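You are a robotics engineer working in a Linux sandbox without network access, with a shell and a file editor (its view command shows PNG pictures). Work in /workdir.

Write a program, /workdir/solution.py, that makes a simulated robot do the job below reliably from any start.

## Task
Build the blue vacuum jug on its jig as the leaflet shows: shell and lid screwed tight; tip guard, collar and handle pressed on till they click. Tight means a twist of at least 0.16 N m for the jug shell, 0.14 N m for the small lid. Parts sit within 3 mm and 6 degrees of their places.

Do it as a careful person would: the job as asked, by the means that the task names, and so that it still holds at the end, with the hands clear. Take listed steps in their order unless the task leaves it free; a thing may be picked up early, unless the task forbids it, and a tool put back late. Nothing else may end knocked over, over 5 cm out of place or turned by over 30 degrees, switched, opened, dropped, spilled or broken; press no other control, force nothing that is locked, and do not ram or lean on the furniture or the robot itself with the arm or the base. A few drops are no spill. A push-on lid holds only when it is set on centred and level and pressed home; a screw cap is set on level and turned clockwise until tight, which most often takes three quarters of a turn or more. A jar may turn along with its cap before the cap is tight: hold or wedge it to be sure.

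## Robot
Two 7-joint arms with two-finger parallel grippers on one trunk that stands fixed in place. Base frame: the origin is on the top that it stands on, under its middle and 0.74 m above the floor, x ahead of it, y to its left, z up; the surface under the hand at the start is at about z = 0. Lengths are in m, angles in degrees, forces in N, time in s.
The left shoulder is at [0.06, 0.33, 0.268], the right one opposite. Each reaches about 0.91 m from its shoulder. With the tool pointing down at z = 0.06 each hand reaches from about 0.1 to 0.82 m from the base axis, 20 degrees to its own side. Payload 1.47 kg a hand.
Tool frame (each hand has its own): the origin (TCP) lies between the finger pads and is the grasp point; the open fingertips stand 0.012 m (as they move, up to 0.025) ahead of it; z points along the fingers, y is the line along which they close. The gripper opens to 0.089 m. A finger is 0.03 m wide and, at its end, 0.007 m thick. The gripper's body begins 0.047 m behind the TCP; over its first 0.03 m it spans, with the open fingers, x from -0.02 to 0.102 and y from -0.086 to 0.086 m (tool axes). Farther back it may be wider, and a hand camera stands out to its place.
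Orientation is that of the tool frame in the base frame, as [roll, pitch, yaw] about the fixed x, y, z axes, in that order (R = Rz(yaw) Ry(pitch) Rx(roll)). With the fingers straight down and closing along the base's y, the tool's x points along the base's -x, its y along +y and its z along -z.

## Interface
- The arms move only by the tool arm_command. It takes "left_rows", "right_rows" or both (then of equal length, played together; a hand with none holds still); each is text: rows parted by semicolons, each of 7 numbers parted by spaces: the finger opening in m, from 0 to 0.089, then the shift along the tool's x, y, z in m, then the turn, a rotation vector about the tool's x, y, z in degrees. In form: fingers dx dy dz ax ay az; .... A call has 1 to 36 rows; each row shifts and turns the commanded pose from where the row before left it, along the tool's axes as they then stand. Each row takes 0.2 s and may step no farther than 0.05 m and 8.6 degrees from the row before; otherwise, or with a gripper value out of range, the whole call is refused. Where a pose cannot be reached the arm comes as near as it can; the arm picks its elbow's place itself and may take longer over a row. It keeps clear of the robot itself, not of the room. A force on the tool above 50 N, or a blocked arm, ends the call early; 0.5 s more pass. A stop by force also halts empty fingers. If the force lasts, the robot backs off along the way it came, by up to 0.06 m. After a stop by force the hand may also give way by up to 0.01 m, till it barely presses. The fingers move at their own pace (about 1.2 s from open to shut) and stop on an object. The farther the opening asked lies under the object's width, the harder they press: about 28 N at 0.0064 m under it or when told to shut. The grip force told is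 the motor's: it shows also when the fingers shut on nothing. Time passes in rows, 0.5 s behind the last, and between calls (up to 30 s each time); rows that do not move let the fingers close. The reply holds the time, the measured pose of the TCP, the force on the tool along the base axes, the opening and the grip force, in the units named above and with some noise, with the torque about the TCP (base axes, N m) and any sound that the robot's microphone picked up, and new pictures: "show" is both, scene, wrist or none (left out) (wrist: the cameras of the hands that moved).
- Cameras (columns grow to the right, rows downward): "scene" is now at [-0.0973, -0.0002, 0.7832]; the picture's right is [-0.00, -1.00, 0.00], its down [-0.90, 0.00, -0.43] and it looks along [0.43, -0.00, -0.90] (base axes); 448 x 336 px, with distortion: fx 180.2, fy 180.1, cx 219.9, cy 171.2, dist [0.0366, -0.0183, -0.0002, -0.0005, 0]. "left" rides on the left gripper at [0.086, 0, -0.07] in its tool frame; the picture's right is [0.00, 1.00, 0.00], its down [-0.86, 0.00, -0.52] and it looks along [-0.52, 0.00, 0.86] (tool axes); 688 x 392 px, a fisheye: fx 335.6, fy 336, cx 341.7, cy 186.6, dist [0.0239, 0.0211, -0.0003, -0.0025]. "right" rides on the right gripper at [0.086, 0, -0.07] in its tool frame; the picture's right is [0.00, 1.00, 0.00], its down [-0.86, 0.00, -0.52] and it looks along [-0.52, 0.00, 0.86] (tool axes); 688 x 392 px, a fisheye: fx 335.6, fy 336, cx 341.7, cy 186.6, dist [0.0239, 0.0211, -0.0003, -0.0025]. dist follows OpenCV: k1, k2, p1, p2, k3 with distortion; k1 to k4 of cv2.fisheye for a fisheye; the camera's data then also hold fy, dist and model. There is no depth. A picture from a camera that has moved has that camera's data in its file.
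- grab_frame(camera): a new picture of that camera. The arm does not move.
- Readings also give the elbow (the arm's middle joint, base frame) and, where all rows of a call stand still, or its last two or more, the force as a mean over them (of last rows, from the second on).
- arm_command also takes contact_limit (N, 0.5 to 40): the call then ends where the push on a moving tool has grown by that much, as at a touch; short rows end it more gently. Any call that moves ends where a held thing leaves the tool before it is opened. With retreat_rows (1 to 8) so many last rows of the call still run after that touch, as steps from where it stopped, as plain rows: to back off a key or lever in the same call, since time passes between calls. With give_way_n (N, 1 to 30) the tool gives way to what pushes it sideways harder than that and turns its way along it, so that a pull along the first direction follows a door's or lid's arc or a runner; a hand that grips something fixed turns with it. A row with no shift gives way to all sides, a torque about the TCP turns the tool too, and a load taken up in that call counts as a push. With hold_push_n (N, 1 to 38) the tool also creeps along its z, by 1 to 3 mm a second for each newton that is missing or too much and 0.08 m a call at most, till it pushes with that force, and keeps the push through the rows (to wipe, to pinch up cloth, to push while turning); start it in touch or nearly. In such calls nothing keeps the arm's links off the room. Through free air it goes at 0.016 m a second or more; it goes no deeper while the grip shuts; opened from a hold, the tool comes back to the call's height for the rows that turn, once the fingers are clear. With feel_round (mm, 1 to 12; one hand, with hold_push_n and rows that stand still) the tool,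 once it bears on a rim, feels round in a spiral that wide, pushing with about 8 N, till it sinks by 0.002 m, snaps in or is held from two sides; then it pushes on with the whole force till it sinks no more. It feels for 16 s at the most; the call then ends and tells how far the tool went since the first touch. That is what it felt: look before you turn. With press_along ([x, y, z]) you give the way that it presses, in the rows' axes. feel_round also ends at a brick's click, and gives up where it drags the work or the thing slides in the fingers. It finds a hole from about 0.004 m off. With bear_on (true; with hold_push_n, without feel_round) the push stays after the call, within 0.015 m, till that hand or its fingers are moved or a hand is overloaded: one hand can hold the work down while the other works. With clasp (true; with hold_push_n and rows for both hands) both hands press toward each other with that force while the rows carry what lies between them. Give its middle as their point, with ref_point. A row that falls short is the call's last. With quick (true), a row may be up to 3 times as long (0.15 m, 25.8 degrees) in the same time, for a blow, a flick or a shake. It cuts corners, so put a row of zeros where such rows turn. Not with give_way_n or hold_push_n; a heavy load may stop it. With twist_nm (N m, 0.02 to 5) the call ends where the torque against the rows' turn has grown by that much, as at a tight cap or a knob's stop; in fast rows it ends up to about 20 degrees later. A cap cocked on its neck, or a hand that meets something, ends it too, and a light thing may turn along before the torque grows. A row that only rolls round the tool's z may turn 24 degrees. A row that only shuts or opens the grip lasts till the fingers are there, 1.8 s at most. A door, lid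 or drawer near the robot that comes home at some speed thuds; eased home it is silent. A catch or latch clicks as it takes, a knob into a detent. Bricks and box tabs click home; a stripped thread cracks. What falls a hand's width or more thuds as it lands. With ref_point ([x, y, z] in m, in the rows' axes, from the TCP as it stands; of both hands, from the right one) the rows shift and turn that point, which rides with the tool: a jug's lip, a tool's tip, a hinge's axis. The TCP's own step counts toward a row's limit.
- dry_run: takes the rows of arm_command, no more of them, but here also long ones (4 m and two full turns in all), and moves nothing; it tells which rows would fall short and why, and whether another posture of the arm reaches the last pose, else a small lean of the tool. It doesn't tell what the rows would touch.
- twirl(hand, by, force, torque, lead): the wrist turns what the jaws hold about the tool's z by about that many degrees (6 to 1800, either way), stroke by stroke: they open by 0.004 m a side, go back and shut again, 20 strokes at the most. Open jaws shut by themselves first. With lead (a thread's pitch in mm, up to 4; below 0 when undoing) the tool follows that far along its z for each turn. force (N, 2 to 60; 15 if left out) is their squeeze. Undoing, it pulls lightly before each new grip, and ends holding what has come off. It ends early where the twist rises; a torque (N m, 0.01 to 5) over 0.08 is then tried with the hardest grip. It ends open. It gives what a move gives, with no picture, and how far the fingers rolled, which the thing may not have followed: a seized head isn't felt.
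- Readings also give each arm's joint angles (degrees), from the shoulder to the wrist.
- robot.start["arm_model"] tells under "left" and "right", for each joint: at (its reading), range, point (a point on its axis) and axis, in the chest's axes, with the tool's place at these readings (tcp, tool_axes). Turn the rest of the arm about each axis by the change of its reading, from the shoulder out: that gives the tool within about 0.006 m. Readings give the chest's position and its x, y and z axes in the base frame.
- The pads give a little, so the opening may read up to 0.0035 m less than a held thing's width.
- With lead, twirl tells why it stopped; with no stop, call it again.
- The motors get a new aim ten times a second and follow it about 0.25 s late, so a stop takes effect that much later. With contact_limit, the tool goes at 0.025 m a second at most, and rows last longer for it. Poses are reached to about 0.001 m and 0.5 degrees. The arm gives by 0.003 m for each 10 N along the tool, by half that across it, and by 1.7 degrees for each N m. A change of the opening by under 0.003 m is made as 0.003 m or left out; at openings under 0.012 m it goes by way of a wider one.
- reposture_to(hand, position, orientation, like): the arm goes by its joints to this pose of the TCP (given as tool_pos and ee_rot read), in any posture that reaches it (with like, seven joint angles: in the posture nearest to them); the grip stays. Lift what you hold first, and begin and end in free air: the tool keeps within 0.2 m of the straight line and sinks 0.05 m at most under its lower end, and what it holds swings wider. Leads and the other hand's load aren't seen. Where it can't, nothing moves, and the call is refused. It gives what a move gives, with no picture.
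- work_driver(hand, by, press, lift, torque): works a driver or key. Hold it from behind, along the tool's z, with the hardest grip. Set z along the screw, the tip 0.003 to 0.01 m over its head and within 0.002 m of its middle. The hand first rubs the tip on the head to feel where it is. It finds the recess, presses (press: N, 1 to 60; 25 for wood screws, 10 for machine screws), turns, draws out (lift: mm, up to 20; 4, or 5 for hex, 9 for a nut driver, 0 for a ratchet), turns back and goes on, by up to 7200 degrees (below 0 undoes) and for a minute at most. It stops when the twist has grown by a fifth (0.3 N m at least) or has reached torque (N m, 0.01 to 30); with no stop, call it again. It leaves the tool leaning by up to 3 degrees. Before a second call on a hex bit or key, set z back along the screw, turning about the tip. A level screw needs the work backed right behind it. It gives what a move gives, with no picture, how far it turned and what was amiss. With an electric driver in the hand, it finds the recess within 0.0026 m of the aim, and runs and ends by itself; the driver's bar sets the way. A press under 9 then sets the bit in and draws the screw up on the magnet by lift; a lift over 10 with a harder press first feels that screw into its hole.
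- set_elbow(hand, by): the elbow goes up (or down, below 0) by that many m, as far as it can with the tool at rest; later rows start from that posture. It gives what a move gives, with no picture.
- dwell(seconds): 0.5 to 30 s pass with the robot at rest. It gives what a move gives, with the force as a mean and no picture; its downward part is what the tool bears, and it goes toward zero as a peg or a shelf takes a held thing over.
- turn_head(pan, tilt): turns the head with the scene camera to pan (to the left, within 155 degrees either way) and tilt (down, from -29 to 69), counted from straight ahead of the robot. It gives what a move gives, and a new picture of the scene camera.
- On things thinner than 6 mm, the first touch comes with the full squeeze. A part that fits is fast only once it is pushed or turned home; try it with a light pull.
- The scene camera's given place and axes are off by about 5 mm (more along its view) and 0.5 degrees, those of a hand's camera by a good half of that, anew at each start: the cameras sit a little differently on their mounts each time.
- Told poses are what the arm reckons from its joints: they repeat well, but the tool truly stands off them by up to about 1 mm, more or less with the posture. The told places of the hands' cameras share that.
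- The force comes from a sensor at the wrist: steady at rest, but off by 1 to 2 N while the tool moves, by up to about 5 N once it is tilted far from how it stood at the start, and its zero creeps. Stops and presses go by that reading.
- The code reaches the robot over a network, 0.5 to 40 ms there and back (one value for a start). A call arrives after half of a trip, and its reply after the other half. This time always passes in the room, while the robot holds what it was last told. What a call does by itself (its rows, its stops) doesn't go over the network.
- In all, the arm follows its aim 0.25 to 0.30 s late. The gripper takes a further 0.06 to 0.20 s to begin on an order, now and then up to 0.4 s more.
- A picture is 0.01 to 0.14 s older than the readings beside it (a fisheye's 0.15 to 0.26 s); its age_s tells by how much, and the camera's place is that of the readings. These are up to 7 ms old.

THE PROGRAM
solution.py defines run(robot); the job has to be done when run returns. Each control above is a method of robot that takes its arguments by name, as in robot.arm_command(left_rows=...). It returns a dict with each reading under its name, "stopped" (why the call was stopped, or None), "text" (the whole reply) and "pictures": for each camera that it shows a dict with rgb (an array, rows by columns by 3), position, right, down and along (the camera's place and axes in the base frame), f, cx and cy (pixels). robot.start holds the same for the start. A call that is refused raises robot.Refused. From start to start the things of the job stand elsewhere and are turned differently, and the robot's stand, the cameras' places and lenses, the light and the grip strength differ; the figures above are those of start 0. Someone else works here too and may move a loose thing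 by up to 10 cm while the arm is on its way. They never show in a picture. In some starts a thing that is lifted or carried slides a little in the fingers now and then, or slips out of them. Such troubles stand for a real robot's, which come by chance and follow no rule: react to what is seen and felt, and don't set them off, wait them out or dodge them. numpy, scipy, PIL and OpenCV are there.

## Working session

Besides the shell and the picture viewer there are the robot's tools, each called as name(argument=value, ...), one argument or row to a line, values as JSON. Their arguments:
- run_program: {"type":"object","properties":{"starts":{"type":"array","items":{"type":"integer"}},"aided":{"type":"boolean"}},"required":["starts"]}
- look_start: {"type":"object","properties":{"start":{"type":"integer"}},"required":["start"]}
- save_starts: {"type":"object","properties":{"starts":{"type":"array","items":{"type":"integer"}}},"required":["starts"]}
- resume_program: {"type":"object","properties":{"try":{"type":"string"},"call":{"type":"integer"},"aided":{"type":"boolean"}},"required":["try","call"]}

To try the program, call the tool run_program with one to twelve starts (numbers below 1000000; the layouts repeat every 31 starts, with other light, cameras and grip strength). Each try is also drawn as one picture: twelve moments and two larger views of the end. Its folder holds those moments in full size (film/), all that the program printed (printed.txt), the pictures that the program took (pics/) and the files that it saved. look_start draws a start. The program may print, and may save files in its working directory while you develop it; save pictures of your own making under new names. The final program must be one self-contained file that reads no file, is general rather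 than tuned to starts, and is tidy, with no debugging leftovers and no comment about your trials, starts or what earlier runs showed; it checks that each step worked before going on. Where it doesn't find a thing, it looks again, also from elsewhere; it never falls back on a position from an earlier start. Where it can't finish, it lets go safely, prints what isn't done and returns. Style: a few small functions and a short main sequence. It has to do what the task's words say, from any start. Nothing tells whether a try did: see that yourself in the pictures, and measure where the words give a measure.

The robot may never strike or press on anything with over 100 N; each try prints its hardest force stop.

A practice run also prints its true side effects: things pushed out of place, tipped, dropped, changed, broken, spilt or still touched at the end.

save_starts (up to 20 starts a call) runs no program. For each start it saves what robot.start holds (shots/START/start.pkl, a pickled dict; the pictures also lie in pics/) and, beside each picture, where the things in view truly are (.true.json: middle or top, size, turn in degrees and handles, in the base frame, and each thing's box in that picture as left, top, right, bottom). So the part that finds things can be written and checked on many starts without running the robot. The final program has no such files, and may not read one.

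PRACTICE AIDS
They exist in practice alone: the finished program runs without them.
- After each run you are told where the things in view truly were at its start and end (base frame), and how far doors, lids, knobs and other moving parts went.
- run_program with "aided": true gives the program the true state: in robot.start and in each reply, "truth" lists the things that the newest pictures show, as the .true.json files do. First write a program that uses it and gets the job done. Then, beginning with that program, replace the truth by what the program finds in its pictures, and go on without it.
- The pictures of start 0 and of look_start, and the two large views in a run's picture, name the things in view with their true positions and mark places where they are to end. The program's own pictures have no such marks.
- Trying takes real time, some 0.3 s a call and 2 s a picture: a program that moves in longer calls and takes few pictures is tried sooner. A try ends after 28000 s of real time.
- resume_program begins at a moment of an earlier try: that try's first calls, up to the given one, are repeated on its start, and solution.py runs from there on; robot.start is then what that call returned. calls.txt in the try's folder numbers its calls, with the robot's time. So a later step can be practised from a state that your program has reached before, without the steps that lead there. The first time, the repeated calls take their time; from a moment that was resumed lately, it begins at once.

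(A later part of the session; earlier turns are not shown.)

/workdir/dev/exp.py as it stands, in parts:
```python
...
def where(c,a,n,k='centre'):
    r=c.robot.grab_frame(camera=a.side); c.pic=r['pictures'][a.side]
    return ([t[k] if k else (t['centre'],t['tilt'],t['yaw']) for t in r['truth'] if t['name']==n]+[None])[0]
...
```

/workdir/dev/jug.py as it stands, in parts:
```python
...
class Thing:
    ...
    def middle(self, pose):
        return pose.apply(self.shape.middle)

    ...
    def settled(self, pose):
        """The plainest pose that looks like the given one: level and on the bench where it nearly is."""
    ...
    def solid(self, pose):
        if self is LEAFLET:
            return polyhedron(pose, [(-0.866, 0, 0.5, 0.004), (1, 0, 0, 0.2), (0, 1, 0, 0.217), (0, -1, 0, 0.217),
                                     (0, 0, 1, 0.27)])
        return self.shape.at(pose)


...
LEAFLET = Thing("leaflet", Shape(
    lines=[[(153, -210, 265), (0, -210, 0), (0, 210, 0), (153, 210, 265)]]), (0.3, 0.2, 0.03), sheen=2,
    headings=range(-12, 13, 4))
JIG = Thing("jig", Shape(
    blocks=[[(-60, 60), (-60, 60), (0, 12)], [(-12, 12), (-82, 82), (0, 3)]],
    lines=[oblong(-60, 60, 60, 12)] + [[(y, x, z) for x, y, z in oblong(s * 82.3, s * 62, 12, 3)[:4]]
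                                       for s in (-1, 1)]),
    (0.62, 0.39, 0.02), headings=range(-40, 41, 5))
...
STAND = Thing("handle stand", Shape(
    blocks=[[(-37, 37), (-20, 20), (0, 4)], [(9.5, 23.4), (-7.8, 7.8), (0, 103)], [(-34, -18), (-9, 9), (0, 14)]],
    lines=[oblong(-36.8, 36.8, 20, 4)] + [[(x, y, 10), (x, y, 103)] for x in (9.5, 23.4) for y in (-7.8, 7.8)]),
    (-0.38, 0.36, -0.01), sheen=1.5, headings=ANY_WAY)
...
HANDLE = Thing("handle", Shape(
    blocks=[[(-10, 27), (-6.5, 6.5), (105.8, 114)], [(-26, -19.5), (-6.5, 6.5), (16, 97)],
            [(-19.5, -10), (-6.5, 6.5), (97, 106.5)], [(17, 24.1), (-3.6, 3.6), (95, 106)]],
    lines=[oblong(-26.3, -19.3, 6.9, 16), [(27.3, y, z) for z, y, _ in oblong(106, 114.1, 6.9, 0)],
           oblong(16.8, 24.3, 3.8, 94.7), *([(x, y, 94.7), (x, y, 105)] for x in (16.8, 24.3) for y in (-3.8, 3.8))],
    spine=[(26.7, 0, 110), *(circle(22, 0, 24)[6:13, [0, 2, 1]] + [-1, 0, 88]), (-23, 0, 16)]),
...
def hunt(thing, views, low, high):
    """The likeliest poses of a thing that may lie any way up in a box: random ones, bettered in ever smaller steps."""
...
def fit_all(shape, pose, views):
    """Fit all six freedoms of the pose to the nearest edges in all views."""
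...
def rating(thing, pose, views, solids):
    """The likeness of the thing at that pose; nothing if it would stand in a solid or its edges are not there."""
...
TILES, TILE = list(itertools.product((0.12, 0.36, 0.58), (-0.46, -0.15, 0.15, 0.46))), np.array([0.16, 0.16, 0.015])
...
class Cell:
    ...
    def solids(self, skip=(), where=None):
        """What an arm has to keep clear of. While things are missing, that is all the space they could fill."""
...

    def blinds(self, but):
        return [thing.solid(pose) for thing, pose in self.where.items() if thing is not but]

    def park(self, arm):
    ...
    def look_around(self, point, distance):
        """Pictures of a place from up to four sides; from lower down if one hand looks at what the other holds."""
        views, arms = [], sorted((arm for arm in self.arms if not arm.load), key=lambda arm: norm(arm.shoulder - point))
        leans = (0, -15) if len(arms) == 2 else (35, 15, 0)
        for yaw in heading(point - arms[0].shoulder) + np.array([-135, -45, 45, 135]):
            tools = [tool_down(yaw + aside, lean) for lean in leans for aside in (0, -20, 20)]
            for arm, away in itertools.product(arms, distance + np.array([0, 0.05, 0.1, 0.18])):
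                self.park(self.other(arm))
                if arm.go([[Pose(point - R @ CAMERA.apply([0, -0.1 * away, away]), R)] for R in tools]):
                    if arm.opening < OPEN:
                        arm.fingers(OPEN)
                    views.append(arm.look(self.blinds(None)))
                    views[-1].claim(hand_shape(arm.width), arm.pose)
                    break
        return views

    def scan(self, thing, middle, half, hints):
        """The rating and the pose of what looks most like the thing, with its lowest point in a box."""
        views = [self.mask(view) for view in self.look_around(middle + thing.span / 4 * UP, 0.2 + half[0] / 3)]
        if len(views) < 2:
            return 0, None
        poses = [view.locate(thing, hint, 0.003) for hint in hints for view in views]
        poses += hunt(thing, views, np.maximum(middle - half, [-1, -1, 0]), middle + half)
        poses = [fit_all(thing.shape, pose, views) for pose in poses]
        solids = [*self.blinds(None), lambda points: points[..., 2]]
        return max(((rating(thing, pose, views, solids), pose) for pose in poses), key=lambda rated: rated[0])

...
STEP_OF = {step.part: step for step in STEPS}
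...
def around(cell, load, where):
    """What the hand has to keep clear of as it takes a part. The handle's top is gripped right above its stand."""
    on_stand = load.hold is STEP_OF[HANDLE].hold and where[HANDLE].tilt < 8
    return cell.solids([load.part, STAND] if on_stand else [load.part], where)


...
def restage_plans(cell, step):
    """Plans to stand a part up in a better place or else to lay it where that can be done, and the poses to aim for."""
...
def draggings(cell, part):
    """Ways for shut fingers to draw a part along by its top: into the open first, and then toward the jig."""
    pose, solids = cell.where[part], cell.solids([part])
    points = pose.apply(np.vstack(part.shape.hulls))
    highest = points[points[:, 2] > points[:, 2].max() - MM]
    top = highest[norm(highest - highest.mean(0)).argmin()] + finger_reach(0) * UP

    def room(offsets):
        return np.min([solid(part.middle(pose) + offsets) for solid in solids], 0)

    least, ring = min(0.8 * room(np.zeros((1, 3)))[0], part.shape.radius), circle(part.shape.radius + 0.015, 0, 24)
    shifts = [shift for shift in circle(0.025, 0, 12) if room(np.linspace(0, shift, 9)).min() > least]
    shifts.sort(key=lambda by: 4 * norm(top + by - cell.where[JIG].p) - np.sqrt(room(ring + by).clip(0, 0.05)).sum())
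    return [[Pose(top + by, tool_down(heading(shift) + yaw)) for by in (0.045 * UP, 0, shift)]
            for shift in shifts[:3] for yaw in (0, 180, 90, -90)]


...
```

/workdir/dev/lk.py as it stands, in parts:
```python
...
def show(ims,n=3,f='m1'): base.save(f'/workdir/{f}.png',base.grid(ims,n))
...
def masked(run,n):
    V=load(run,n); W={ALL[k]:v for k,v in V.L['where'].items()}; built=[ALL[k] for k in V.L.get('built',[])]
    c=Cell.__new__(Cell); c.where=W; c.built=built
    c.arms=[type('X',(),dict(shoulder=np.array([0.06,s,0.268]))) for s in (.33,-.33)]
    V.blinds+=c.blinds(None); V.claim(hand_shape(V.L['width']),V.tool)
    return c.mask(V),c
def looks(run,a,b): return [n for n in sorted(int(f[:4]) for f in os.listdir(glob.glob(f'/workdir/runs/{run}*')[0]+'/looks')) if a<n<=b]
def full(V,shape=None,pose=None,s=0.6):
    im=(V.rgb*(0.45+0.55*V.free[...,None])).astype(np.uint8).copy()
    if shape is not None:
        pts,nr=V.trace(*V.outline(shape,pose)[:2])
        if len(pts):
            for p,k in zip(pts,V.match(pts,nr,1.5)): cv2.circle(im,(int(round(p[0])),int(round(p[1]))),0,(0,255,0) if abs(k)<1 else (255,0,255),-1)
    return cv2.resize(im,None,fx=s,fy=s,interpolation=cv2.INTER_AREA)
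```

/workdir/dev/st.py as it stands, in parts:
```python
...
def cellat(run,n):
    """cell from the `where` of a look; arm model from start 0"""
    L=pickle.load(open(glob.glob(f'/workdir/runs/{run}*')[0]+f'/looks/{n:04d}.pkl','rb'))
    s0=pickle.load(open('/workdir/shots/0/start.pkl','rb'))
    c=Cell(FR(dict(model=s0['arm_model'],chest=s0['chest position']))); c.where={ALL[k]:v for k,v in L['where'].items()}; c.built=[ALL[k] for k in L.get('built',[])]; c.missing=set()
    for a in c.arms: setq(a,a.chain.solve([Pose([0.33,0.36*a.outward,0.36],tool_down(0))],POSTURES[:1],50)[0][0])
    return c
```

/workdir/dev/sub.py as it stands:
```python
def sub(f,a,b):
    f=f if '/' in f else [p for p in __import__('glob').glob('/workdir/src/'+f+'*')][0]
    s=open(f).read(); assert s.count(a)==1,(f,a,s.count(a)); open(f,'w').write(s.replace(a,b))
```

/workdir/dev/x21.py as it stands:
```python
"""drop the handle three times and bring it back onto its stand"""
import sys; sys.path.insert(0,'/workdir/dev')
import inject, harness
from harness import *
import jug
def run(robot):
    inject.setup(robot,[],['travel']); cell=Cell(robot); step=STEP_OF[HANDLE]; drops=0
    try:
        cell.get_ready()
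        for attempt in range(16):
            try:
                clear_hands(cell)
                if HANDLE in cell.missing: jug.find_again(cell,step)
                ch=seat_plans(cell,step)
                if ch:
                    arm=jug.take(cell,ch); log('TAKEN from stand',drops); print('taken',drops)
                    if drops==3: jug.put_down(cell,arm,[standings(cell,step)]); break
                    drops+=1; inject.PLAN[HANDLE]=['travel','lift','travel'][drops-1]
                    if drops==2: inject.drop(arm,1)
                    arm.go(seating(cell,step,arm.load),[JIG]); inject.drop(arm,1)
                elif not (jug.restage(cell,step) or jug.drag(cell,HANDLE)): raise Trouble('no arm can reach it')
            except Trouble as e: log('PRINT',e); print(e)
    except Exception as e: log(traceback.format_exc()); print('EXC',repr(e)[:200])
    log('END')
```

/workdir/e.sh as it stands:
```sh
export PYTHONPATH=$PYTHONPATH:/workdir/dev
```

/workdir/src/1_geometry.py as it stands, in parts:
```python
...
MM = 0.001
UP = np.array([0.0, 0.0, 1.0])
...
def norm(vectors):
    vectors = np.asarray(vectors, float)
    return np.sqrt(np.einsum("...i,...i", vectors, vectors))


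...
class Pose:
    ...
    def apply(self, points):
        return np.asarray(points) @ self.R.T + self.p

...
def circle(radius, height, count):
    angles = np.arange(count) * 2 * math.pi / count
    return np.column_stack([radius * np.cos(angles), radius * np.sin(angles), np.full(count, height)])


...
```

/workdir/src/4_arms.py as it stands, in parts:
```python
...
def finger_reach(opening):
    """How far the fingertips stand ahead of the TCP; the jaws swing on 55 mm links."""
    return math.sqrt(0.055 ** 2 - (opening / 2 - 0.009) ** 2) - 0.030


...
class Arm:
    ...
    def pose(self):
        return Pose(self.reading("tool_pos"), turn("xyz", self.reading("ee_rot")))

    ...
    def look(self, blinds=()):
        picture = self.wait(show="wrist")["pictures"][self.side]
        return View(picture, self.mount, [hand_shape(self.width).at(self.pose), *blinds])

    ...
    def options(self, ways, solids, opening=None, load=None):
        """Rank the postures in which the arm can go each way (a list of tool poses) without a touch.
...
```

```bash
cd /workdir; . ./e.sh; cat > /tmp/ed.py <<'EOF'
from sub import sub
sub('5','''        solids = [*self.blinds(None), lambda points: points[..., 2]]
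''','''        solids = [*self.blinds(STAND, LEAFLET), lambda points: points[..., 2]]
''')
sub('5','''    def blinds(self, but):
        return [thing.solid(pose) for thing, pose in self.where.items() if thing is not but]
''','''    def blinds(self, *but):
        return [thing.solid(pose) for thing, pose in self.where.items() if thing not in but]
''')
sub('5','''arm.look(self.blinds(None))''','''arm.look(self.blinds())''')
sub('6','''where[HANDLE].tilt < 8''','''where[HANDLE].tilt < 15''')
sub('6','''    top = highest[norm(highest - highest.mean(0)).argmin()] + finger_reach(0) * UP

    def room(offsets):
        return np.min([solid(part.middle(pose) + offsets) for solid in solids], 0)

    least, ring = min(0.8 * room(np.zeros((1, 3)))[0], part.shape.radius), circle(part.shape.radius + 0.015, 0, 24)
    shifts = [shift for shift in circle(0.025, 0, 12) if room(np.linspace(0, shift, 9)).min() > least]
    shifts.sort(key=lambda by: 4 * norm(top + by - cell.where[JIG].p) - np.sqrt(room(ring + by).clip(0, 0.05)).sum())
''','''
    def room(places):
        return np.min([solid(places) for solid in solids], 0)

    top = highest[(norm(highest - highest.mean(0)) - 3 * room(highest).clip(max=0.03)).argmin()] + finger_reach(0) * UP
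    least = min(room(middle[None])[0] - 2 * MM, part.shape.radius)
    ring = middle + circle(part.shape.radius + 0.015, 0, 24)
    shifts = [shift for shift in circle(0.025, 0, 12) if room(np.linspace(middle, middle + shift, 9)).min() > least]
    shifts.sort(key=lambda by: 4 * norm(top + by - cell.where[JIG].p) - np.sqrt(room(ring + by).clip(0, 0.05)).sum())
''')
sub('6','''    pose, solids = cell.where[part], cell.solids([part])
    points = pose.apply(np.vstack(part.shape.hulls))
''','''    middle, solids = part.middle(cell.where[part]), cell.solids([part])
    points = cell.where[part].apply(np.vstack(part.shape.hulls))
''')
EOF
python /tmp/ed.py; sed -i 's/blinds(None)/blinds()/' dev/lk.py dev/rescan.py; grep -n "blinds(None)" src/*.py; sh build.sh; sed -n 110,220p src/1_geometry.py; cat > dev/t41.py <<'EOF'
from st import *
import time
run='079_start323'
c=cellat(run,135)
for k,v in c.where.items(): print(k.name,(v.p*1000).round(),round(v.yaw))
Vs=[masked(run,k)[0] for k in looks(run,117,135)]
th=HANDLE
mid=np.array([.43,-.27,0.015]); half=TILE
so=[*c.blinds(STAND,LEAFLET),lambda p:p[...,2]]
s,p=max(((rating(th,p,Vs,so),p) for p in (fit_all(th.shape,p,Vs) for p in hunt(th,Vs,np.maximum(mid-half,[-1,-1,0]),mid+half))),key=lambda r:r[0])
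p=th.settled(p); print(s,p.p,p.R)
c.where[HANDLE]=p; step=STEP_OF[HANDLE]
print(len(restage_plans(c,step)[0]))
ways=draggings(c,HANDLE); print(len(ways),[(w[1].p,w[2].p-w[1].p) for w in ways[::4]])
for a in c.arms: print([len(a.options([w],c.solids([HANDLE]),0)) for w in ways])
show([full(V,th.shape,p) for V in Vs],2)
EOF
python dev/t41.py
```

```text
def circle(radius, height, count):
    angles = np.arange(count) * 2 * math.pi / count
    return np.column_stack([radius * np.cos(angles), radius * np.sin(angles), np.full(count, height)])


def globe(count):
    """Directions spread evenly over the sphere."""
    heights, angles = np.linspace(-1, 1, 2 * count + 1)[1::2], 2.4 * np.arange(count)
    return np.column_stack([np.sqrt(1 - heights ** 2) * trig(angles) for trig in (np.cos, np.sin)] + [heights])


class Shape:
    """A body turned from a section of (radius, height) corners, with blocks added, and the edges that it shows:
    round rims (radius, height), lines through points, and the outline of a flat bar along a `spine`. All are in mm."""

    CELL, MARGIN, SIDES = 0.25 * MM, 0.09, globe(200)
    BAR = np.array([[4.25], [7.55]]) * MM

    def __init__(self, section=(), rims=(), blocks=(), lines=(), spine=()):
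        self.section = np.array(section, float).reshape(-1, 2) * MM
        self.blocks = np.array(blocks, float).reshape(-1, 3, 2) * MM
        self.marks, self.spine = self.dotted(lines), self.dotted([spine])
        self.marks += [(p * MM, np.cross(UP, p) / r) for r, z in rims for p in circle(r, z, int(12 + 2 * r))]
        self.hulls = [np.array(list(itertools.product(*block))) for block in self.blocks]
        self.hulls += [np.array([p for p, _ in self.marks])] if self.marks else []
        self.radius = max([*self.section[:, 0], *norm(np.vstack(self.hulls)[:, :2])])
        self.height = np.vstack(self.hulls)[:, 2].max()
        self.middle = self.height / 2 * UP
        if len(self.section):
            self.hulls.append(np.vstack([circle(r, z, 24) for r, z in self.section]))
            cells = np.round((self.section + [0, self.MARGIN]) / self.CELL).astype(np.int32)
            solid = cv2.fillPoly(np.zeros((cells.max(0) + int(self.MARGIN / self.CELL))[::-1], np.uint8), [cells], 1)
            outer, inner = (cv2.distanceTransform(m, cv2.DIST_L2, cv2.DIST_MASK_PRECISE) for m in (1 - solid, solid))
            self.table = (outer - inner) * self.CELL

    @staticmethod
    def steps(a, b):
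        count = int(np.clip(norm(b - a) / 0.0025, 1, 30))
        return (np.arange(count) + 0.5) / count

    def dotted(self, lines):
        strokes = [(np.array(a) * MM, np.array(b) * MM) for line in lines for a, b in zip(line, line[1:])]
        return [(a + t * (b - a), (b - a) / norm(b - a)) for a, b in strokes for t in self.steps(a, b)]

    def distance(self, points):
        """Signed distance of points given in the body's own frame."""
        least = np.full(points.shape[:-1], np.inf)
        if len(self.section):
            cell = np.stack([points[..., 2] + self.MARGIN, norm(points[..., :2])], -1) / self.CELL
            inside = np.clip(cell + 0.5, 0, np.array(self.table.shape) - 1).astype(int)
            least = self.table[inside[..., 0], inside[..., 1]] + np.maximum(0, norm(cell - inside) - 1) * self.CELL
        for block in self.blocks:
            beyond = np.maximum(block[:, 0] - points, points - block[:, 1])
            least = np.minimum(least, norm(np.maximum(beyond, 0)) + np.minimum(beyond.max(-1), 0))
        return least

    def at(self, pose):
        return lambda points: self.distance((points - pose.p) @ pose.R)

    def edges(self, eye):
        """Points and directions of the edges and of the outline as seen from `eye` (own frame)."""
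        found = list(self.marks)
        for point, along in self.spine:
            axes = self.BAR * [np.cross(along, [0, 1, 0]), [0, 1, 0]]
            out = np.cbrt(axes @ np.cross(along, eye - point))
            found += [(point + sign * out @ axes / (out ** 4).sum() ** 0.25, along) for sign in (-1, 1)]
        for (r, z), side in zip(self.section, np.roll(self.section, -1, 0) - self.section):
            for t in self.steps(0, side) if side[1] > 0.3 * norm(side) and r > 0 else []:
                radius, height = r + t * side[0], z + t * side[1]
                cosine = (radius + side[0] / side[1] * (eye[2] - height)) / max(norm(eye[:2]), 1e-6)
                for sign in (-1, 1) if abs(cosine) < 1 else ():
                    angle = math.atan2(eye[1], eye[0]) + sign * math.acos(cosine)
                    out = np.array([math.cos(angle), math.sin(angle), 0])
                    found.append((radius * out + height * UP, (side[0] * out + side[1] * UP) / norm(side)))
        return np.array(found).transpose(1, 0, 2)

    @cached_property
    def aspects(self):
        """For each of the SIDES, some of the edge points seen from it (about the middle) with their directions,
        and how many such points there are in all."""
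        picks, counts = [], []
        for side in self.SIDES:
            eye = self.middle + 0.25 * side
            points, directions = self.edges(eye)
            shown = np.flatnonzero(~hidden(points, eye, [self.distance]))
            pick = shown[np.linspace(0, len(shown) - 1, 48).astype(int)]
            picks.append([points[pick] - self.middle, directions[pick]])
            counts.append(len(shown))
        return np.float32(picks), np.array(counts)

    def depth(self, turns):
        """How far the body reaches down from its middle, for each of the orientations."""
        return -(turns[..., 2, :] @ (np.vstack(self.hulls) - self.middle).T).min(-1)


def hidden(points, eye, solids):
    """Which points have one of the solids between them and the eye."""
    blocked, lengths = np.zeros(len(points), bool), norm(eye - points)
    for solid in solids:
        rays, along = np.arange(len(points)), np.full(len(points), 1.2 * MM)
        while len(rays):
            gaps = solid(points[rays] + (eye - points[rays]) * (along / lengths[rays])[:, None])
            blocked[rays[gaps < -0.5 * MM]] = True
            along = along + np.maximum(gaps, 0.3 * MM + 0.02 * along)
            going = ~blocked[rays] & (along < lengths[rays] - 0.02)
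            rays, along = rays[going], along[going]
    return blocked
jig [279.  10.  -0.] 0
leaflet [486.   5.   0.] 0
shell [398. 198.  47.] 89
gasket [345. 381.   0.] 0
trim ring [126.  52.   0.] 0
strainer [ 418. -375.    0.] 0
lid [ 235. -296.    0.] 42
collar [ 289. -137.    0.] 0
base cap [218. 376.   0.] 0
cushion [375. -73.   0.] 0
tip guard [484. 290.   0.] 0
handle stand [ 414. -247.    0.] 90
liner [402. 278.   0.] 0
cup [404. 278.   0.] 0
0.4948890819231442 [ 0.4366 -0.2853  0.007 ] [[-0.4734  0.0004  0.8809]
 [ 0.8808 -0.0061  0.4734]
 [ 0.0056  1.      0.0025]]
5
12 [(array([ 0.5268, -0.2482,  0.0379]), array([ 0.0125, -0.0217,  0.    ])), (array([ 0.5268, -0.2482,  0.0379]), array([ 0.0217, -0.0125,  0.    ])), (array([ 0.5268, -0.2482,  0.0379]), array([ 0.   , -0.025,  0.   ]))]
[0, 0, 0, 0, 0, 0, 0, 0, 0, 0, 0, 0]
[0, 0, 0, 0, 0, 0, 0, 0, 5, 0, 0, 0]
```

```bash
cd /workdir; cat solution.py
```

```text
import sys; sys.path.insert(0,'/workdir/dev')
import x21
def run(robot): x21.run(robot)
```

run_program(
  starts=[320,321,323,324],
  aided=true,
)

```text
start 320: the program ran to its end; ended at 2382 s after 1496 calls; force stops 0; side effects: asm handle is still touched; picture: runs/080_start320/film.png
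truly, at the start (base frame, m): small base cap middle [0.238, 0.295, 0.01], turned 16.0 degrees; rubber cushion middle [0.393, 0.15, 0.006], turned 26.0 degrees; glass liner middle [0.372, 0.257, 0.068], turned -63.0 degrees; neck gasket middle [0.5, 0.351, 0.006], turned -120.0 degrees; trim ring middle [0.321, -0.223, 0.002], turned 0.0 degrees; short strainer middle [0.067, -0.079, 0.021], turned -146.0 degrees; tip guard middle [0.379, 0.051, 0.006], turned -2.0 degrees; jug shell middle [0.244, 0.475, 0.043], turned 68.0 degrees; spout collar middle [0.375, -0.051, 0.018], turned -170.0 degrees; jug handle middle [0.415, -0.201, 0.064], turned 90.0 degrees; small lid middle [0.256, -0.118, 0.016], turned 135.0 degrees; leaflet middle [0.58, 0.054, 0.133], turned -91.0 degrees
truly, at the end (base frame, m): small base cap middle [0.238, 0.295, 0.01], turned 16.0 degrees; rubber cushion middle [0.393, 0.15, 0.006], turned 26.0 degrees; glass liner middle [0.372, 0.257, 0.068], turned -63.0 degrees; neck gasket middle [0.5, 0.351, 0.006], turned -120.0 degrees; trim ring middle [0.321, -0.223, 0.002], turned 0.0 degrees; short strainer middle [0.067, -0.079, 0.021], turned -146.0 degrees; tip guard middle [0.379, 0.051, 0.006], turned -2.0 degrees; jug shell middle [0.244, 0.475, 0.043], turned 68.0 degrees; spout collar middle [0.375, -0.051, 0.018], turned -170.0 degrees; jug handle middle [0.404, -0.18, 0.136], turned 2.0 degrees; small lid middle [0.253, -0.119, 0.016], turned 131.0 degrees; leaflet middle [0.58, 0.054, 0.133], turned -91.0 degrees
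taken 0
injected travel
moving the handle to a free place
taken 1
injected lift
taken 2
injected travel
drawing the handle into the open
moving the handle to a free place
it stays 10 mm too high
the right hand did not get there (it fell short)
it stays 9 mm too high
the right hand did not get there (it fell short)
it stays 7 mm too high
it stays 7 mm too high
the right hand did not get there (it fell short)
it stays 8 mm too high
it stays 6 mm too high
it stays 5 mm too high
the right hand did not get there (it fell short)

start 321: the program ran to its end; ended at 321 s after 170 calls; force stops 0; side effects: none; picture: runs/080_start321/film.png
truly, at the start (base frame, m): small base cap middle [0.073, 0.159, 0.01], turned 158.0 degrees; rubber cushion middle [0.235, 0.263, 0.006], turned 147.0 degrees; glass liner middle [0.245, 0.494, 0.068], turned -90.0 degrees; neck gasket middle [0.276, 0.163, 0.006], turned -11.0 degrees; trim ring middle [0.323, -0.208, 0.002], turned -167.0 degrees; short strainer middle [0.417, -0.112, 0.021], turned -41.0 degrees; tip guard middle [0.135, -0.05, 0.006], turned 96.0 degrees; jug shell middle [0.419, 0.103, 0.043], turned 5.0 degrees; spout collar middle [0.224, -0.32, 0.018], turned -86.0 degrees; jug handle middle [0.415, -0.251, 0.064], turned 90.0 degrees; small lid middle [0.407, -0.384, 0.016], turned -35.0 degrees; leaflet middle [0.581, -0.052, 0.133], turned -88.0 degrees
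truly, at the end (base frame, m): small base cap middle [0.073, 0.159, 0.01], turned 158.0 degrees; rubber cushion middle [0.235, 0.263, 0.006], turned 147.0 degrees; glass liner middle [0.245, 0.494, 0.068], turned -90.0 degrees; neck gasket middle [0.276, 0.163, 0.006], turned -11.0 degrees; trim ring middle [0.323, -0.208, 0.002], turned -167.0 degrees; short strainer middle [0.417, -0.112, 0.021], turned -41.0 degrees; tip guard middle [0.135, -0.05, 0.006], turned 96.0 degrees; jug shell middle [0.419, 0.103, 0.043], turned 5.0 degrees; spout collar middle [0.224, -0.32, 0.018], turned -86.0 degrees; jug handle middle [0.534, -0.32, 0.008], turned -50.0 degrees; small lid middle [0.407, -0.384, 0.016], turned -35.0 degrees
taken 0
injected travel
no arm can reach it
no arm can reach it
no arm can reach it
no arm can reach it
no arm can reach it
no arm can reach it
no arm can reach it
no arm can reach it
no arm can reach it
no arm can reach it
no arm can reach it
no arm can reach it
no arm can reach it
no arm can reach it
no arm can reach it

start 323: the program ran to its end; ended at 2382 s after 1550 calls; force stops 0; side effects: asm handle is still touched; picture: runs/080_start323/film.png
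truly, at the start (base frame, m): small base cap middle [0.219, 0.377, 0.01], turned -154.0 degrees; rubber cushion middle [0.374, -0.073, 0.006], turned 129.0 degrees; glass liner middle [0.405, 0.28, 0.072], turned -90.0 degrees; neck gasket middle [0.345, 0.382, 0.006], turned 75.0 degrees; trim ring middle [0.128, 0.052, 0.002], turned 159.0 degrees; short strainer middle [0.416, -0.374, 0.021], turned 96.0 degrees; tip guard middle [0.485, 0.292, 0.006], turned -15.0 degrees; jug shell middle [0.396, 0.129, 0.043], turned -13.0 degrees; spout collar middle [0.287, -0.137, 0.018], turned 1.0 degrees; jug handle middle [0.415, -0.251, 0.064], turned 90.0 degrees; small lid middle [0.229, -0.301, 0.016], turned 43.0 degrees; leaflet middle [0.584, 0.01, 0.133], turned -90.0 degrees
truly, at the end (base frame, m): small base cap middle [0.219, 0.377, 0.01], turned -154.0 degrees; rubber cushion middle [0.374, -0.073, 0.006], turned 129.0 degrees; glass liner middle [0.405, 0.28, 0.072], turned -90.0 degrees; neck gasket middle [0.345, 0.382, 0.006], turned 75.0 degrees; trim ring middle [0.128, 0.052, 0.002], turned 159.0 degrees; short strainer middle [0.414, -0.4, 0.021], turned 111.0 degrees; jug shell middle [0.396, 0.129, 0.043], turned -13.0 degrees; spout collar middle [0.287, -0.137, 0.018], turned 1.0 degrees; jug handle middle [0.442, -0.228, 0.077], turned -179.0 degrees; small lid middle [0.229, -0.301, 0.016], turned 43.0 degrees; leaflet middle [0.584, 0.01, 0.133], turned -90.0 degrees
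taken 0
injected travel
moving the handle to a free place
the right hand did not get there (stopped (right hand): the held thing left the tool; the commanded pose is now the measured one)
moving the handle to a free place
the fingers stand at 12.0 mm, not at 8.0
the right hand did not get there (it fell short)
taken 1
injected lift
moving the handle to a free place
it stays 11 mm too high
it stays 13 mm too high
the left hand did not get there (stopped (left hand): the held thing left the tool; the commanded pose is now the measured one)
taken 2
injected travel
moving the handle to a free place
it stays 11 mm too high
the right hand did not get there (it fell short)
it stays 11 mm too high
the right hand did not get there (it fell short)
it stays 11 mm too high
the right hand did not get there (it fell short)
it stays 8 mm too high

start 324: the program ran to its end; ended at 1561 s after 985 calls; force stops 0; side effects: none; picture: runs/080_start324/film.png
truly, at the start (base frame, m): small base cap middle [0.325, 0.287, 0.01], turned -95.0 degrees; rubber cushion middle [0.165, 0.473, 0.006], turned 32.0 degrees; glass liner middle [0.414, 0.488, 0.068], turned -117.0 degrees; neck gasket middle [0.291, 0.561, 0.006], turned 89.0 degrees; trim ring middle [0.347, -0.375, 0.002], turned 138.0 degrees; short strainer middle [0.168, 0.203, 0.021], turned -24.0 degrees; tip guard middle [0.442, 0.233, 0.006], turned -170.0 degrees; jug shell middle [0.418, 0.104, 0.043], turned 28.0 degrees; spout collar middle [0.303, -0.059, 0.018], turned -126.0 degrees; jug handle middle [0.415, -0.151, 0.064], turned 90.0 degrees; small lid middle [0.12, -0.205, 0.016], turned 28.0 degrees; leaflet middle [0.584, 0.11, 0.133], turned -90.0 degrees
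truly, at the end (base frame, m): small base cap middle [0.325, 0.287, 0.01], turned -95.0 degrees; rubber cushion middle [0.165, 0.473, 0.006], turned 32.0 degrees; trim ring middle [0.347, -0.375, 0.002], turned 138.0 degrees; short strainer middle [0.168, 0.203, 0.021], turned -24.0 degrees; jug shell middle [0.418, 0.104, 0.043], turned 28.0 degrees; spout collar middle [0.301, -0.051, 0.018], turned -132.0 degrees; jug handle middle [0.415, -0.111, 0.064], turned -90.0 degrees; small lid middle [0.12, -0.205, 0.016], turned 28.0 degrees; leaflet middle [0.584, 0.11, 0.133], turned -90.0 degrees
taken 0
injected travel
moving the handle to a free place
the right hand did not get there (it fell short)
drawing the handle into the open
moving the handle to a free place
the right hand did not get there (stopped in row 2 (right hand): the held thing left the tool; the commanded pose is now the measured one)
drawing the handle into the open
moving the handle to a free place
moving the handle to a free place
taken 1
injected lift
taken 2
injected travel
moving the handle to a free place
it stays 10 mm too high
the left hand did not get there (stopped (left hand): the held thing left the tool; the commanded pose is now the measured one)
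moving the handle to a free place
taken 3
```

```bash
cd /workdir; . ./e.sh; for r in 320 324; do grep -v '^ *[0-9]* *[0-9]*s    \. ' runs/080_start$r/log.txt | grep -v " find \|calibrate" | cut -c1-170 | awk '/ lower /{printf "%s ", $4; next} {print}' | head -70; echo; done
```

```text
 89  218s take handle left lean 0 rest 0 0 cost 0.0 [ 56.  34.   0.  76.  -0.  70. -34.]
 93  223s close_look handle [0.12, 0.93] [ 412.7 -201.2    0. ] t0.0 y90.0 | err [-2.3 -0.2  0.5] truth t0 y90.0
 97  227s close_look handle [0.87, 0.82] [ 412.7 -201.8    0. ] t0.0 y90.0 | err [-2.3 -0.8  0.5] truth t0 y90.0
102  235s TAKEN from stand 0
105  240s DROP handle travel [ 0.354 -0.21   0.259] 0.06
105  240s PRINT injected travel
122  266s scan handle at [ 0.36 -0.19  0.02] h0.16 [0.32, 0.24, 0.2, 0.18] [ 308.9 -134.5  -22.4] t46.1 y-175.3 | err [ 0.1  0.8 -0.7] truth t47 y-174.0
135  290s scan handle at [ 0.27 -0.12  0.  ] h0.015 [0.45, 0.45, 0.45, 0.45] [ 308.9 -135.4  -22.6] t46.4 y-174.4 | err [-0.2 -0.3 -1.1] truth t47 y-174.0
137  296s recover handle [ 308.9 -135.4  -23.5] t46.4 y-174.4
137  297s PRINT moving the handle to a free place
137  297s take handle right lean 45 rest 0 0 cost 5.9 [ 58. -21.   0. 155.  -6.  55.  66.]
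141  303s close_look handle [0.64, 0.82] [ 308.8 -135.7  -23.5] t46.4 y-174.3 | err [-0.3 -0.6 -2. ] truth t47 y-174.0
146  309s close_look handle [0.71, 0.74] [ 309.2 -135.6  -23.5] t46.4 y-174.3 | err [ 0.1 -0.6 -2. ] truth t47 y-174.0
160  341s watch_handle [] [ 416.2 -160.5   60.3] t0.2 y-89.8 | err [ 0.4 -1.4 -1.2] truth t0 y-90.0
9.2 9.1 -0.4 173  363s restage handle True [ 416.8 -160.6    0. ] t0.0 y-89.8
175  366s take handle left lean 0 rest 0 0 cost 0.0 [ 55.  30.   0.  82.  -0.  68. -35.]
179  374s close_look handle [0.04, 0.81] [ 413.  -162.1    0. ] t0.0 y-91.2 | err [-2.  -1.1  0.5] truth t4 y-90.0
184  379s close_look handle [0.39, 0.45] [ 413.  -162.1    0. ] t0.0 y-91.2 | err [-2.  -1.1  0.5] truth t4 y-90.0
189  388s TAKEN from stand 1
191  391s DROP handle lift [ 0.414 -0.161  0.06 ] 0.031
191  391s PRINT injected lift
209  417s scan handle at [ 0.41 -0.16  0.02] h0.16 [0.35, 0.0, 0.0, 0.0] [ 411.6 -187.1    4.8] t16.2 y-90.5 | err [-1.3 -1.2 -0.3] truth t14 y-90.0
222  443s scan handle at [ 0.41 -0.17  0.01] h0.015 [0.35, 0.35, 0.35, 0.35] [ 416.2 -185.8    4.3] t15.4 y-90.2 | err [ 0.6 -0.7 -0.5] truth t14 y-90.0
224  449s recover handle [ 416.2 -185.8    4.3] t15.4 y-90.2
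224  449s take handle right lean 0 rest 0 0 cost 0.0 [ 34.  -5.   0. 128. -14.  66. -49.]
227  453s close_look handle [0.65, 0.9] [ 415.9 -184.4    4.3] t15.4 y-90.4 | err [ 0.3  0.7 -0.5] truth t14 y-90.0
231  459s close_look handle [0.83, 0.92] [ 415.7 -183.7    4.3] t15.4 y-90.4 | err [ 0.1  1.4 -0.5] truth t14 y-90.0
236  468s TAKEN from stand 2
239  476s DROP handle travel [0.335 0.106 0.145] 0.066
239  476s PRINT injected travel
257  506s scan handle at [0.28 0.12 0.1 ] h0.04 [0.44, 0.31, 0.0, 0.0] [333.8 141.7   8.1] t79.9 y-58.7 | err [0.6 0.6 1.3] truth t77 y-57.0
270  533s scan handle at [0.29 0.11 0.  ] h0.015 [0.5, 0.49, 0.49, 0.49] [331.8 141.6   3.3] t76.8 y-58.4 | err [-0.4  0.1  0.1] truth t77 y-57.0
272  538s recover handle [331.8 141.6   2.1] t76.8 y-58.4
272  540s restage handle False [331.8 141.6   2.1] t76.8 y-58.4
275  546s PRINT drawing the handle into the open
293  579s scan handle at [0.28 0.11 0.02] h0.16 [0.48, 0.0, 0.0, 0.0] [337.5 141.2  10.7] t80.2 y-60.6 | err [ 0.1 -0.   0.7] truth t80 y-59.0
306  604s scan handle at [0.29 0.12 0.  ] h0.015 [0.53, 0.53, 0.53, 0.53] [337.6 140.9  12.3] t81.1 y-60.8 | err [-0.1 -0.2  1.3] truth t80 y-59.0
308  610s recover handle [337.6 140.9  12.3] t81.1 y-60.8
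308  610s PRINT moving the handle to a free place
308  610s take handle right lean 55 rest 0 0 cost 9.0 [ 77.  14.   0. 128. -46.  39.  82.]
312  617s close_look handle [0.18, 0.61] [337.5 140.6  12.3] t81.1 y-59.7 | err [ 0.3 -1.6  1.3] truth t80 y-59.0
316  622s close_look handle [0.54, 0.6] [339.2 141.6  12.3] t81.1 y-59.7 | err [ 2.1 -0.6  1.3] truth t80 y-59.0
341  675s watch_handle [0.51, 0.51, 0.65, 0.75, 0.51, 0.78] [ 439.8 -182.6   60.2] t1.8 y-179.8 | err [ 1.6 -1.6  0.7] truth t2 y180.0
10.9 11.0 10.7 9.4 9.5 9.5 9.7 10.8 10.8 11.1 11.1 11.4 10.4 10.7 11.8 12.1 12.4 12.6 12.8 13.2 13.3 13.7 13.6 13.0 12.5 12.4 12.9 13.4 12.1 12.6 11.3 12.2 12.4 12.7 11.8 12.2 12.0 12.7 12.3 13.2 13.0 13.0 12.8 14.2 482  940s restage TROUBLE it stays 10 mm too high []
482  940s PRINT it stays 10 mm too high
485  944s PRINT the right hand did not get there (it fell short)
502  980s watch_handle [0.61, 0.54, 0.69, 0.83, 0.47, 0.77] [ 435.9 -163.8   64.5] t14.8 y-179.1 | err [ 0.8 -1.2  0.9] truth t15 y-179.0
520 1025s watch_handle [0.36, 0.62, 0.66, 0.75, 0.44, 0.64] [ 438.2 -180.    59. ] t0.9 y179.9 | err [ 1.3 -0.5  0.5] truth t1 y180.0
9.2 9.4 9.1 9.0 10.3 9.1 9.5 10.6 10.6 10.5 10.7 9.4 9.6 10.9 10.8 10.2 9.9 11.2 11.7 11.7 11.7 10.8 11.4 12.0 12.3 12.3 12.7 12.5 12.8 12.7 13.0 13.1 12.2 11.1 12.5 12.0 12.2 11.7 12.9 12.8 13.4 13.2 13.9 660 1270s PRINT it stays 9 mm too high
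663 1274s PRINT the right hand did not get there (it fell short)
681 1308s watch_handle [0.65, 0.31, 0.73, 0.8] [ 400.3 -185.9   60.4] t5.9 y-0.8 | err [ 3.5  2.7 -1.5] truth t12 y0.0
7.6 8.2 8.7 9.0 8.5 8.5 7.2 7.4 8.0 8.2 9.0 9.0 8.6 8.7 8.2 8.3 7.0 6.8 8.3 8.4 8.3 8.0 8.6 8.7 8.4 8.5 8.4 8.5 8.5 8.5 8.5 8.7 8.7 8.8 8.7 8.7 8.5 8.8 8.5 8.8 8.6 8.6 829 1554s PRINT it stays 7 mm too high
842 1584s watch_handle [0.54, 0.46, 0.71, 0.94] [ 394.9 -195.7   61.4] t6.6 y-0.5 | err [ 0.7 -2.4 -1.5] truth t7 y0.0
8.2 8.0 8.2 7.3 8.5 7.3 7.7 8.7 8.9 9.0 8.9 7.4 7.7 8.9 9.0 8.8 9.0 9.1 9.2 8.9 7.7 7.7 9.2 9.1 9.3 9.3 8.8 9.3 9.4 8.2 8.2 9.2 9.5 9.7 10.1 9.8 10.3 10.1 10.6 10.1 10.0 9.5 9.8 10.2 10.0 998 1837s PRINT it stays 7 mm too high
1001 1840s PRINT the right hand did not get there (it fell short)
1015 1873s watch_handle [0.68, 0.58, 0.76, 0.88] [ 397.3 -183.2   61.4] t1.2 y0.8 | err [ 1.6 -2.  -1.1] truth t2 y1.0
8.4 8.4 8.6 8.9 7.5 7.8 8.7 8.9 8.7 8.7 8.8 7.9 9.3 9.2 9.1 9.4 9.2 9.2 9.1 9.1 9.6 9.6 9.2 9.3 9.5 9.3 9.2 8.2 8.3 9.1 9.2 9.2 9.2 9.2 9.3 9.4 9.2 9.4 9.4 9.4 9.3 9.2 9.2 1166 2133s PRINT it stays 8 mm too high
1175 2149s watch_handle [] [ 396.8 -180.8   59.7] t0.1 y0.4 | err [ 1.7 -1.7 -2.8] truth t1 y1.0
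7.6 6.7 6.6 6.7 6.1 6.3 7.6 7.6 7.4 7.7 7.0 6.1 7.5 7.4 7.5 7.4 7.7 7.6 7.2 7.3 7.0 7.2 7.4 7.1 7.4 7.6 6.7 6.6 7.7 7.2 6.9 7.6 7.5 7.3 7.3 7.4 7.1 7.4 7.6 7.4 7.6 7.4 1324 2378s PRINT it stays 6 mm too high
1333 2396s watch_handle [] [ 396.  -181.1   59.6] t0.1 y0.1 | err [ 1.1 -1.2 -3.9] truth t2 y0.0
5.1 5.0 6.8 5.2 5.4 6.2 6.8 6.8 7.0 7.2 6.9 5.7 5.5 6.8 6.7 6.7 6.8 6.9 6.9 6.7 6.5 6.4 6.7 6.8 6.6 6.5 6.8 5.5 5.3 6.7 6.8 6.8 6.7 7.3 6.9 6.8 6.7 6.6 6.7 6.8 6.7 6.5 6.5 1483 2656s PRINT it stays 5 mm too high
1486 2660s PRINT the right hand did not get there (it fell short)
1486 2660s END

 89  223s take handle left lean 0 rest 0 0 cost 0.0 [ 53.  25.   0.  90.   0.  65. -38.]
 93  228s close_look handle [0.1, 0.91] [ 414.3 -152.7    0. ] t0.0 y90.3 | err [-0.7 -1.7  0.5] truth t0 y90.0
 97  232s close_look handle [0.63, 0.92] [ 414.6 -152.2    0. ] t0.0 y90.3 | err [-0.4 -1.2  0.5] truth t0 y90.0
102  238s TAKEN from stand 0
105  244s DROP handle travel [ 0.414 -0.222  0.109] 0.023
105  244s PRINT injected travel
125  273s scan handle at [ 0.41 -0.22  0.02] h0.16 [0.52, 0.51, 0.0, 0.0] [ 446.6 -343.9    9.7] t90.7 y9.4 | err [ 2.  -0.3  0.9] truth t90 y9.0
138  299s scan handle at [ 0.44 -0.29  0.  ] h0.015 [0.56, 0.56, 0.56, 0.56] [ 446.3 -343.3    7.9] t90.1 y9.1 | err [ 2.   0.3 -0.1] truth t90 y9.0
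140  304s recover handle [ 446.3 -343.3    7.1] t90.1 y9.1
140  304s PRINT moving the handle to a free place
140  304s take handle right lean 55 rest 0 0 cost 9.2 [ 30.   4.   0. 142. -41.  56. 141.]
145  312s close_look handle [0.85, 0.93] [ 446.2 -342.9    7.1] t90.1 y8.9 | err [ 2.2  0.8 -1. ] truth t90 y9.0
149  316s close_look handle [0.49, 0.5] [ 446.  -341.3    7.1] t90.1 y8.9 | err [ 2.   2.4 -1. ] truth t90 y9.0
178  367s watch_handle [0.56, 0.75, 0.68, 0.55, 0.83, nan, 0.7, 0.8] [ 397.7 -133.    58. ] t0.9 y-1.0 | err [ 1.7 -1.8  0.5] truth t0 y-1.0
9.5 9.7 9.9 9.9 9.8 10.1 11.3 11.8 11.9 12.0 10.7 11.1 12.3 12.9 13.3 13.6 13.4 13.7 13.8 14.2 12.6 13.8 13.1 14.0 12.2 13.3 13.5 13.9 12.5 14.1 13.1 15.1 12.5 14.6 12.2 15.7 11.3 14.2 11.9 1.1 309  596s restage TROUBLE the right hand did not get there (it fell short) []
309  596s PRINT the right hand did not get there (it fell short)
323  618s scan handle at [ 0.4  -0.13  0.02] h0.16 [0.5, 0.39, 0.0, 0.0] [ 363.1 -150.5    8.6] t90.3 y-57.4 | err [ 1.5 -0.8  0.3] truth t90 y-58.0
336  643s scan handle at [ 0.41 -0.12  0.  ] h0.015 [0.5, 0.5, 0.5, 0.5] [ 362.8 -149.7    7.8] t90.1 y-57.7 | err [ 1.4 -0.3 -0.3] truth t90 y-58.0
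338  649s recover handle [ 362.8 -149.7    7.1] t90.1 y-57.7
338  651s restage handle False [ 362.8 -149.7    7.1] t90.1 y-57.7
342  657s PRINT drawing the handle into the open
360  691s scan handle at [ 0.41 -0.12  0.02] h0.16 [0.5, 0.5, 0.0, 0.0] [ 363.2 -125.1    8.1] t89.7 y-57.5 | err [ 0.6 -0.4  0.5] truth t90 y-58.0
373  713s scan handle at [ 0.41 -0.09  0.  ] h0.015 [0.54, 0.54, 0.54, 0.54] [ 363.1 -124.9    8.1] t90.1 y-57.5 | err [ 0.5 -0.3 -0. ] truth t90 y-58.0
375  722s recover handle [ 363.1 -124.9    7.1] t90.1 y-57.5
375  722s PRINT moving the handle to a free place
375  722s take handle right lean 55 rest 0 0 cost 9.2 [  -5.   58.   60.   85.  -35.   99. -151.]
381  732s close_look handle [0.46, 0.91] [ 364.2 -124.7    7.1] t90.1 y-57.7 | err [ 1.7 -0.3 -1. ] truth t90 y-58.0
385  738s close_look handle [0.5, 0.69] [ 362.  -125.6    7.1] t90.1 y-57.7 | err [-0.5 -1.1 -1. ] truth t90 y-58.0
410  793s watch_handle [0.62, 0.61, 0.77, 0.63, 0.82, nan, 0.7, 0.76] [ 398.2 -134.8   61.4] t3.8 y-0.7 | err [ 2.  -1.7  0.7] truth t4 y-1.0
412  800s restage TROUBLE the right hand did not get there (stopped in row 2 (right hand): the held thing left the tool; the commanded pose is now the measured one) [0.82
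412  800s PRINT the right hand did not get there (stopped in row 2 (right hand): the held thing left the tool; the commanded pose is now the measured one)
430  826s scan handle at [ 0.4  -0.13  0.02] h0.16 [0.5, 0.4, 0.0, 0.0] [338.  -72.9   7.8] t89.8 y85.6 | err [ 0.3  1.2 -0. ] truth t90 y87.0
443  853s scan handle at [ 0.39 -0.08  0.  ] h0.015 [0.51, 0.51, 0.51, 0.51] [338.2 -73.8   6.5] t89.4 y86.1 | err [ 0.5  0.8 -0.9] truth t90 y87.0
445  859s recover handle [338.2 -73.8   6.7] t89.4 y86.1
445  860s restage handle False [338.2 -73.8   6.7] t89.4 y86.1
449  866s PRINT drawing the handle into the open
467  900s scan handle at [ 0.4  -0.08  0.02] h0.16 [0.54, 0.0, 0.0, 0.0] [339.2 -48.4   6.8] t89.4 y86.1 | err [ 0.5  1.2 -0.5] truth t90 y87.0
480  925s scan handle at [ 0.4  -0.05  0.  ] h0.015 [0.55, 0.55, 0.55, 0.55] [339.3 -48.3   7.4] t89.8 y86.1 | err [ 0.7  1.3 -0.4] truth t90 y87.0
482  932s recover handle [339.3 -48.3   6.8] t89.8 y86.1
482  933s PRINT moving the handle to a free place
482  933s take handle right lean 125 rest 0 0 cost 1.2 [ 46.  -2.   0. 153. -79.  27. 122.]
487  942s close_look handle [0.32, 0.71] [339.1 -47.3   6.8] t89.8 y85.9 | err [ 0.5  2.2 -1. ] truth t90 y87.0
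491  946s close_look handle [0.7, 0.75] [339.1 -47.3   6.8] t89.8 y85.9 | err [ 0.4  2.1 -1. ] truth t90 y87.0
503  966s refit handle [0.63, 0.7, 0.77] moved [-0.3  0.1  0.7] [-0. -0. -0.] | err [-0.5 -0.3 -1.3] truth t90 y-154.0
-0.7 510  976s restage handle True [ 305.1 -280.8    6.8] t89.8 y-153.9
513  981s PRINT moving the handle to a free place
513  981s take handle left lean 45 rest 0 0 cost 9.2 [ 45.  28.  30. 142.  27. -36. -27.]
520  990s close_look handle [0.71, 0.94] [ 304.9 -281.4    6.8] t89.8 y-154.6 | err [-0.8 -1.1 -1. ] truth t90 y-154.0
525  996s close_look handle [0.75, 0.77] [ 305.7 -282.8    6.8] t89.8 y-154.6 | err [ 0.  -2.6 -1. ] truth t90 y-154.0
551 1044s watch_handle [0.8, 0.73, 0.69, 0.15, 0.78, 0.69, 0.65, nan] [ 416.9 -152.4   63.6] t0.6 y89.5 | err [ 1.6 -0.3  1.1] truth t0 y89.0
1.6 559 1059s restage handle True [ 416.3 -151.3    0. ] t0.0 y89.2
563 1063s take handle left lean 0 rest 0 0 cost 0.0 [ 53.  25.   0.  90.   0.  65. -38.]
567 1068s close_look handle [0.11, 0.85] [ 414.5 -152.1    0. ] t0.0 y90.6 | err [-0.5 -1.1 -0.5] truth t1 y90.0
571 1072s close_look handle [0.32, 0.91] [ 414.9 -151.2    0. ] t0.0 y90.6 | err [-0.1 -0.2 -0.5] truth t1 y90.0
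576 1080s TAKEN from stand 1
578 1083s DROP handle lift [ 0.415 -0.151  0.06 ] 0.029
578 1083s PRINT injected lift
595 1106s scan handle at [ 0.41 -0.15  0.02] h0.16 [0.43, 0.16, 0.0, 0.0] [ 416.9 -133.8    2.3] t9.8 y89.9 | err [ 1.   1.3 -1.1] truth t9 y90.0
608 1130s scan handle at [ 0.42 -0.14  0.01] h0.015 [0.45, 0.45, 0.45, 0.45] [ 416.6 -133.5    2.5] t9.9 y89.7 | err [ 0.7  1.4 -1. ] truth t9 y90.0
610 1136s recover handle [ 416.6 -133.5    2.5] t9.9 y89.7
610 1136s take handle left lean 0 rest 0 0 cost 0.0 [ 56.  35.   0.  74.  -6.  80. -32.]
614 1143s close_look handle [0.07, 0.89] [ 415.4 -135.6    2.5] t9.9 y89.6 | err [-0.5 -0.7 -1. ] truth t9 y90.0
618 1149s close_look handle [0.26, 0.87] [ 416.1 -135.8    2.5] t9.9 y89.6 | err [ 0.1 -0.9 -1. ] truth t9 y90.0
623 1157s TAKEN from stand 2
626 1163s DROP handle travel [ 0.353 -0.177  0.256] 0.065
626 1163s PRINT injected travel
643 1187s scan handle at [ 0.35 -0.16  0.02] h0.16 [0.52, 0.0, 0.0, 0.0] [ 338.8 -158.1   29.4] t91.4 y82.6 | err [ 0.5 -0.3  0.8] truth t90 y-103.0
656 1211s scan handle at [ 0.35 -0.1   0.  ] h0.015 [0.54, 0.54, 0.54, 0.53] [ 338.3 -157.9   28.6] t91.3 y82.8 | err [ 0.2 -0.2  0.1] truth t90 y-103.0
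658 1216s recover handle [ 338.3 -157.9   28.2] t91.3 y82.8
658 1217s PRINT moving the handle to a free place
```

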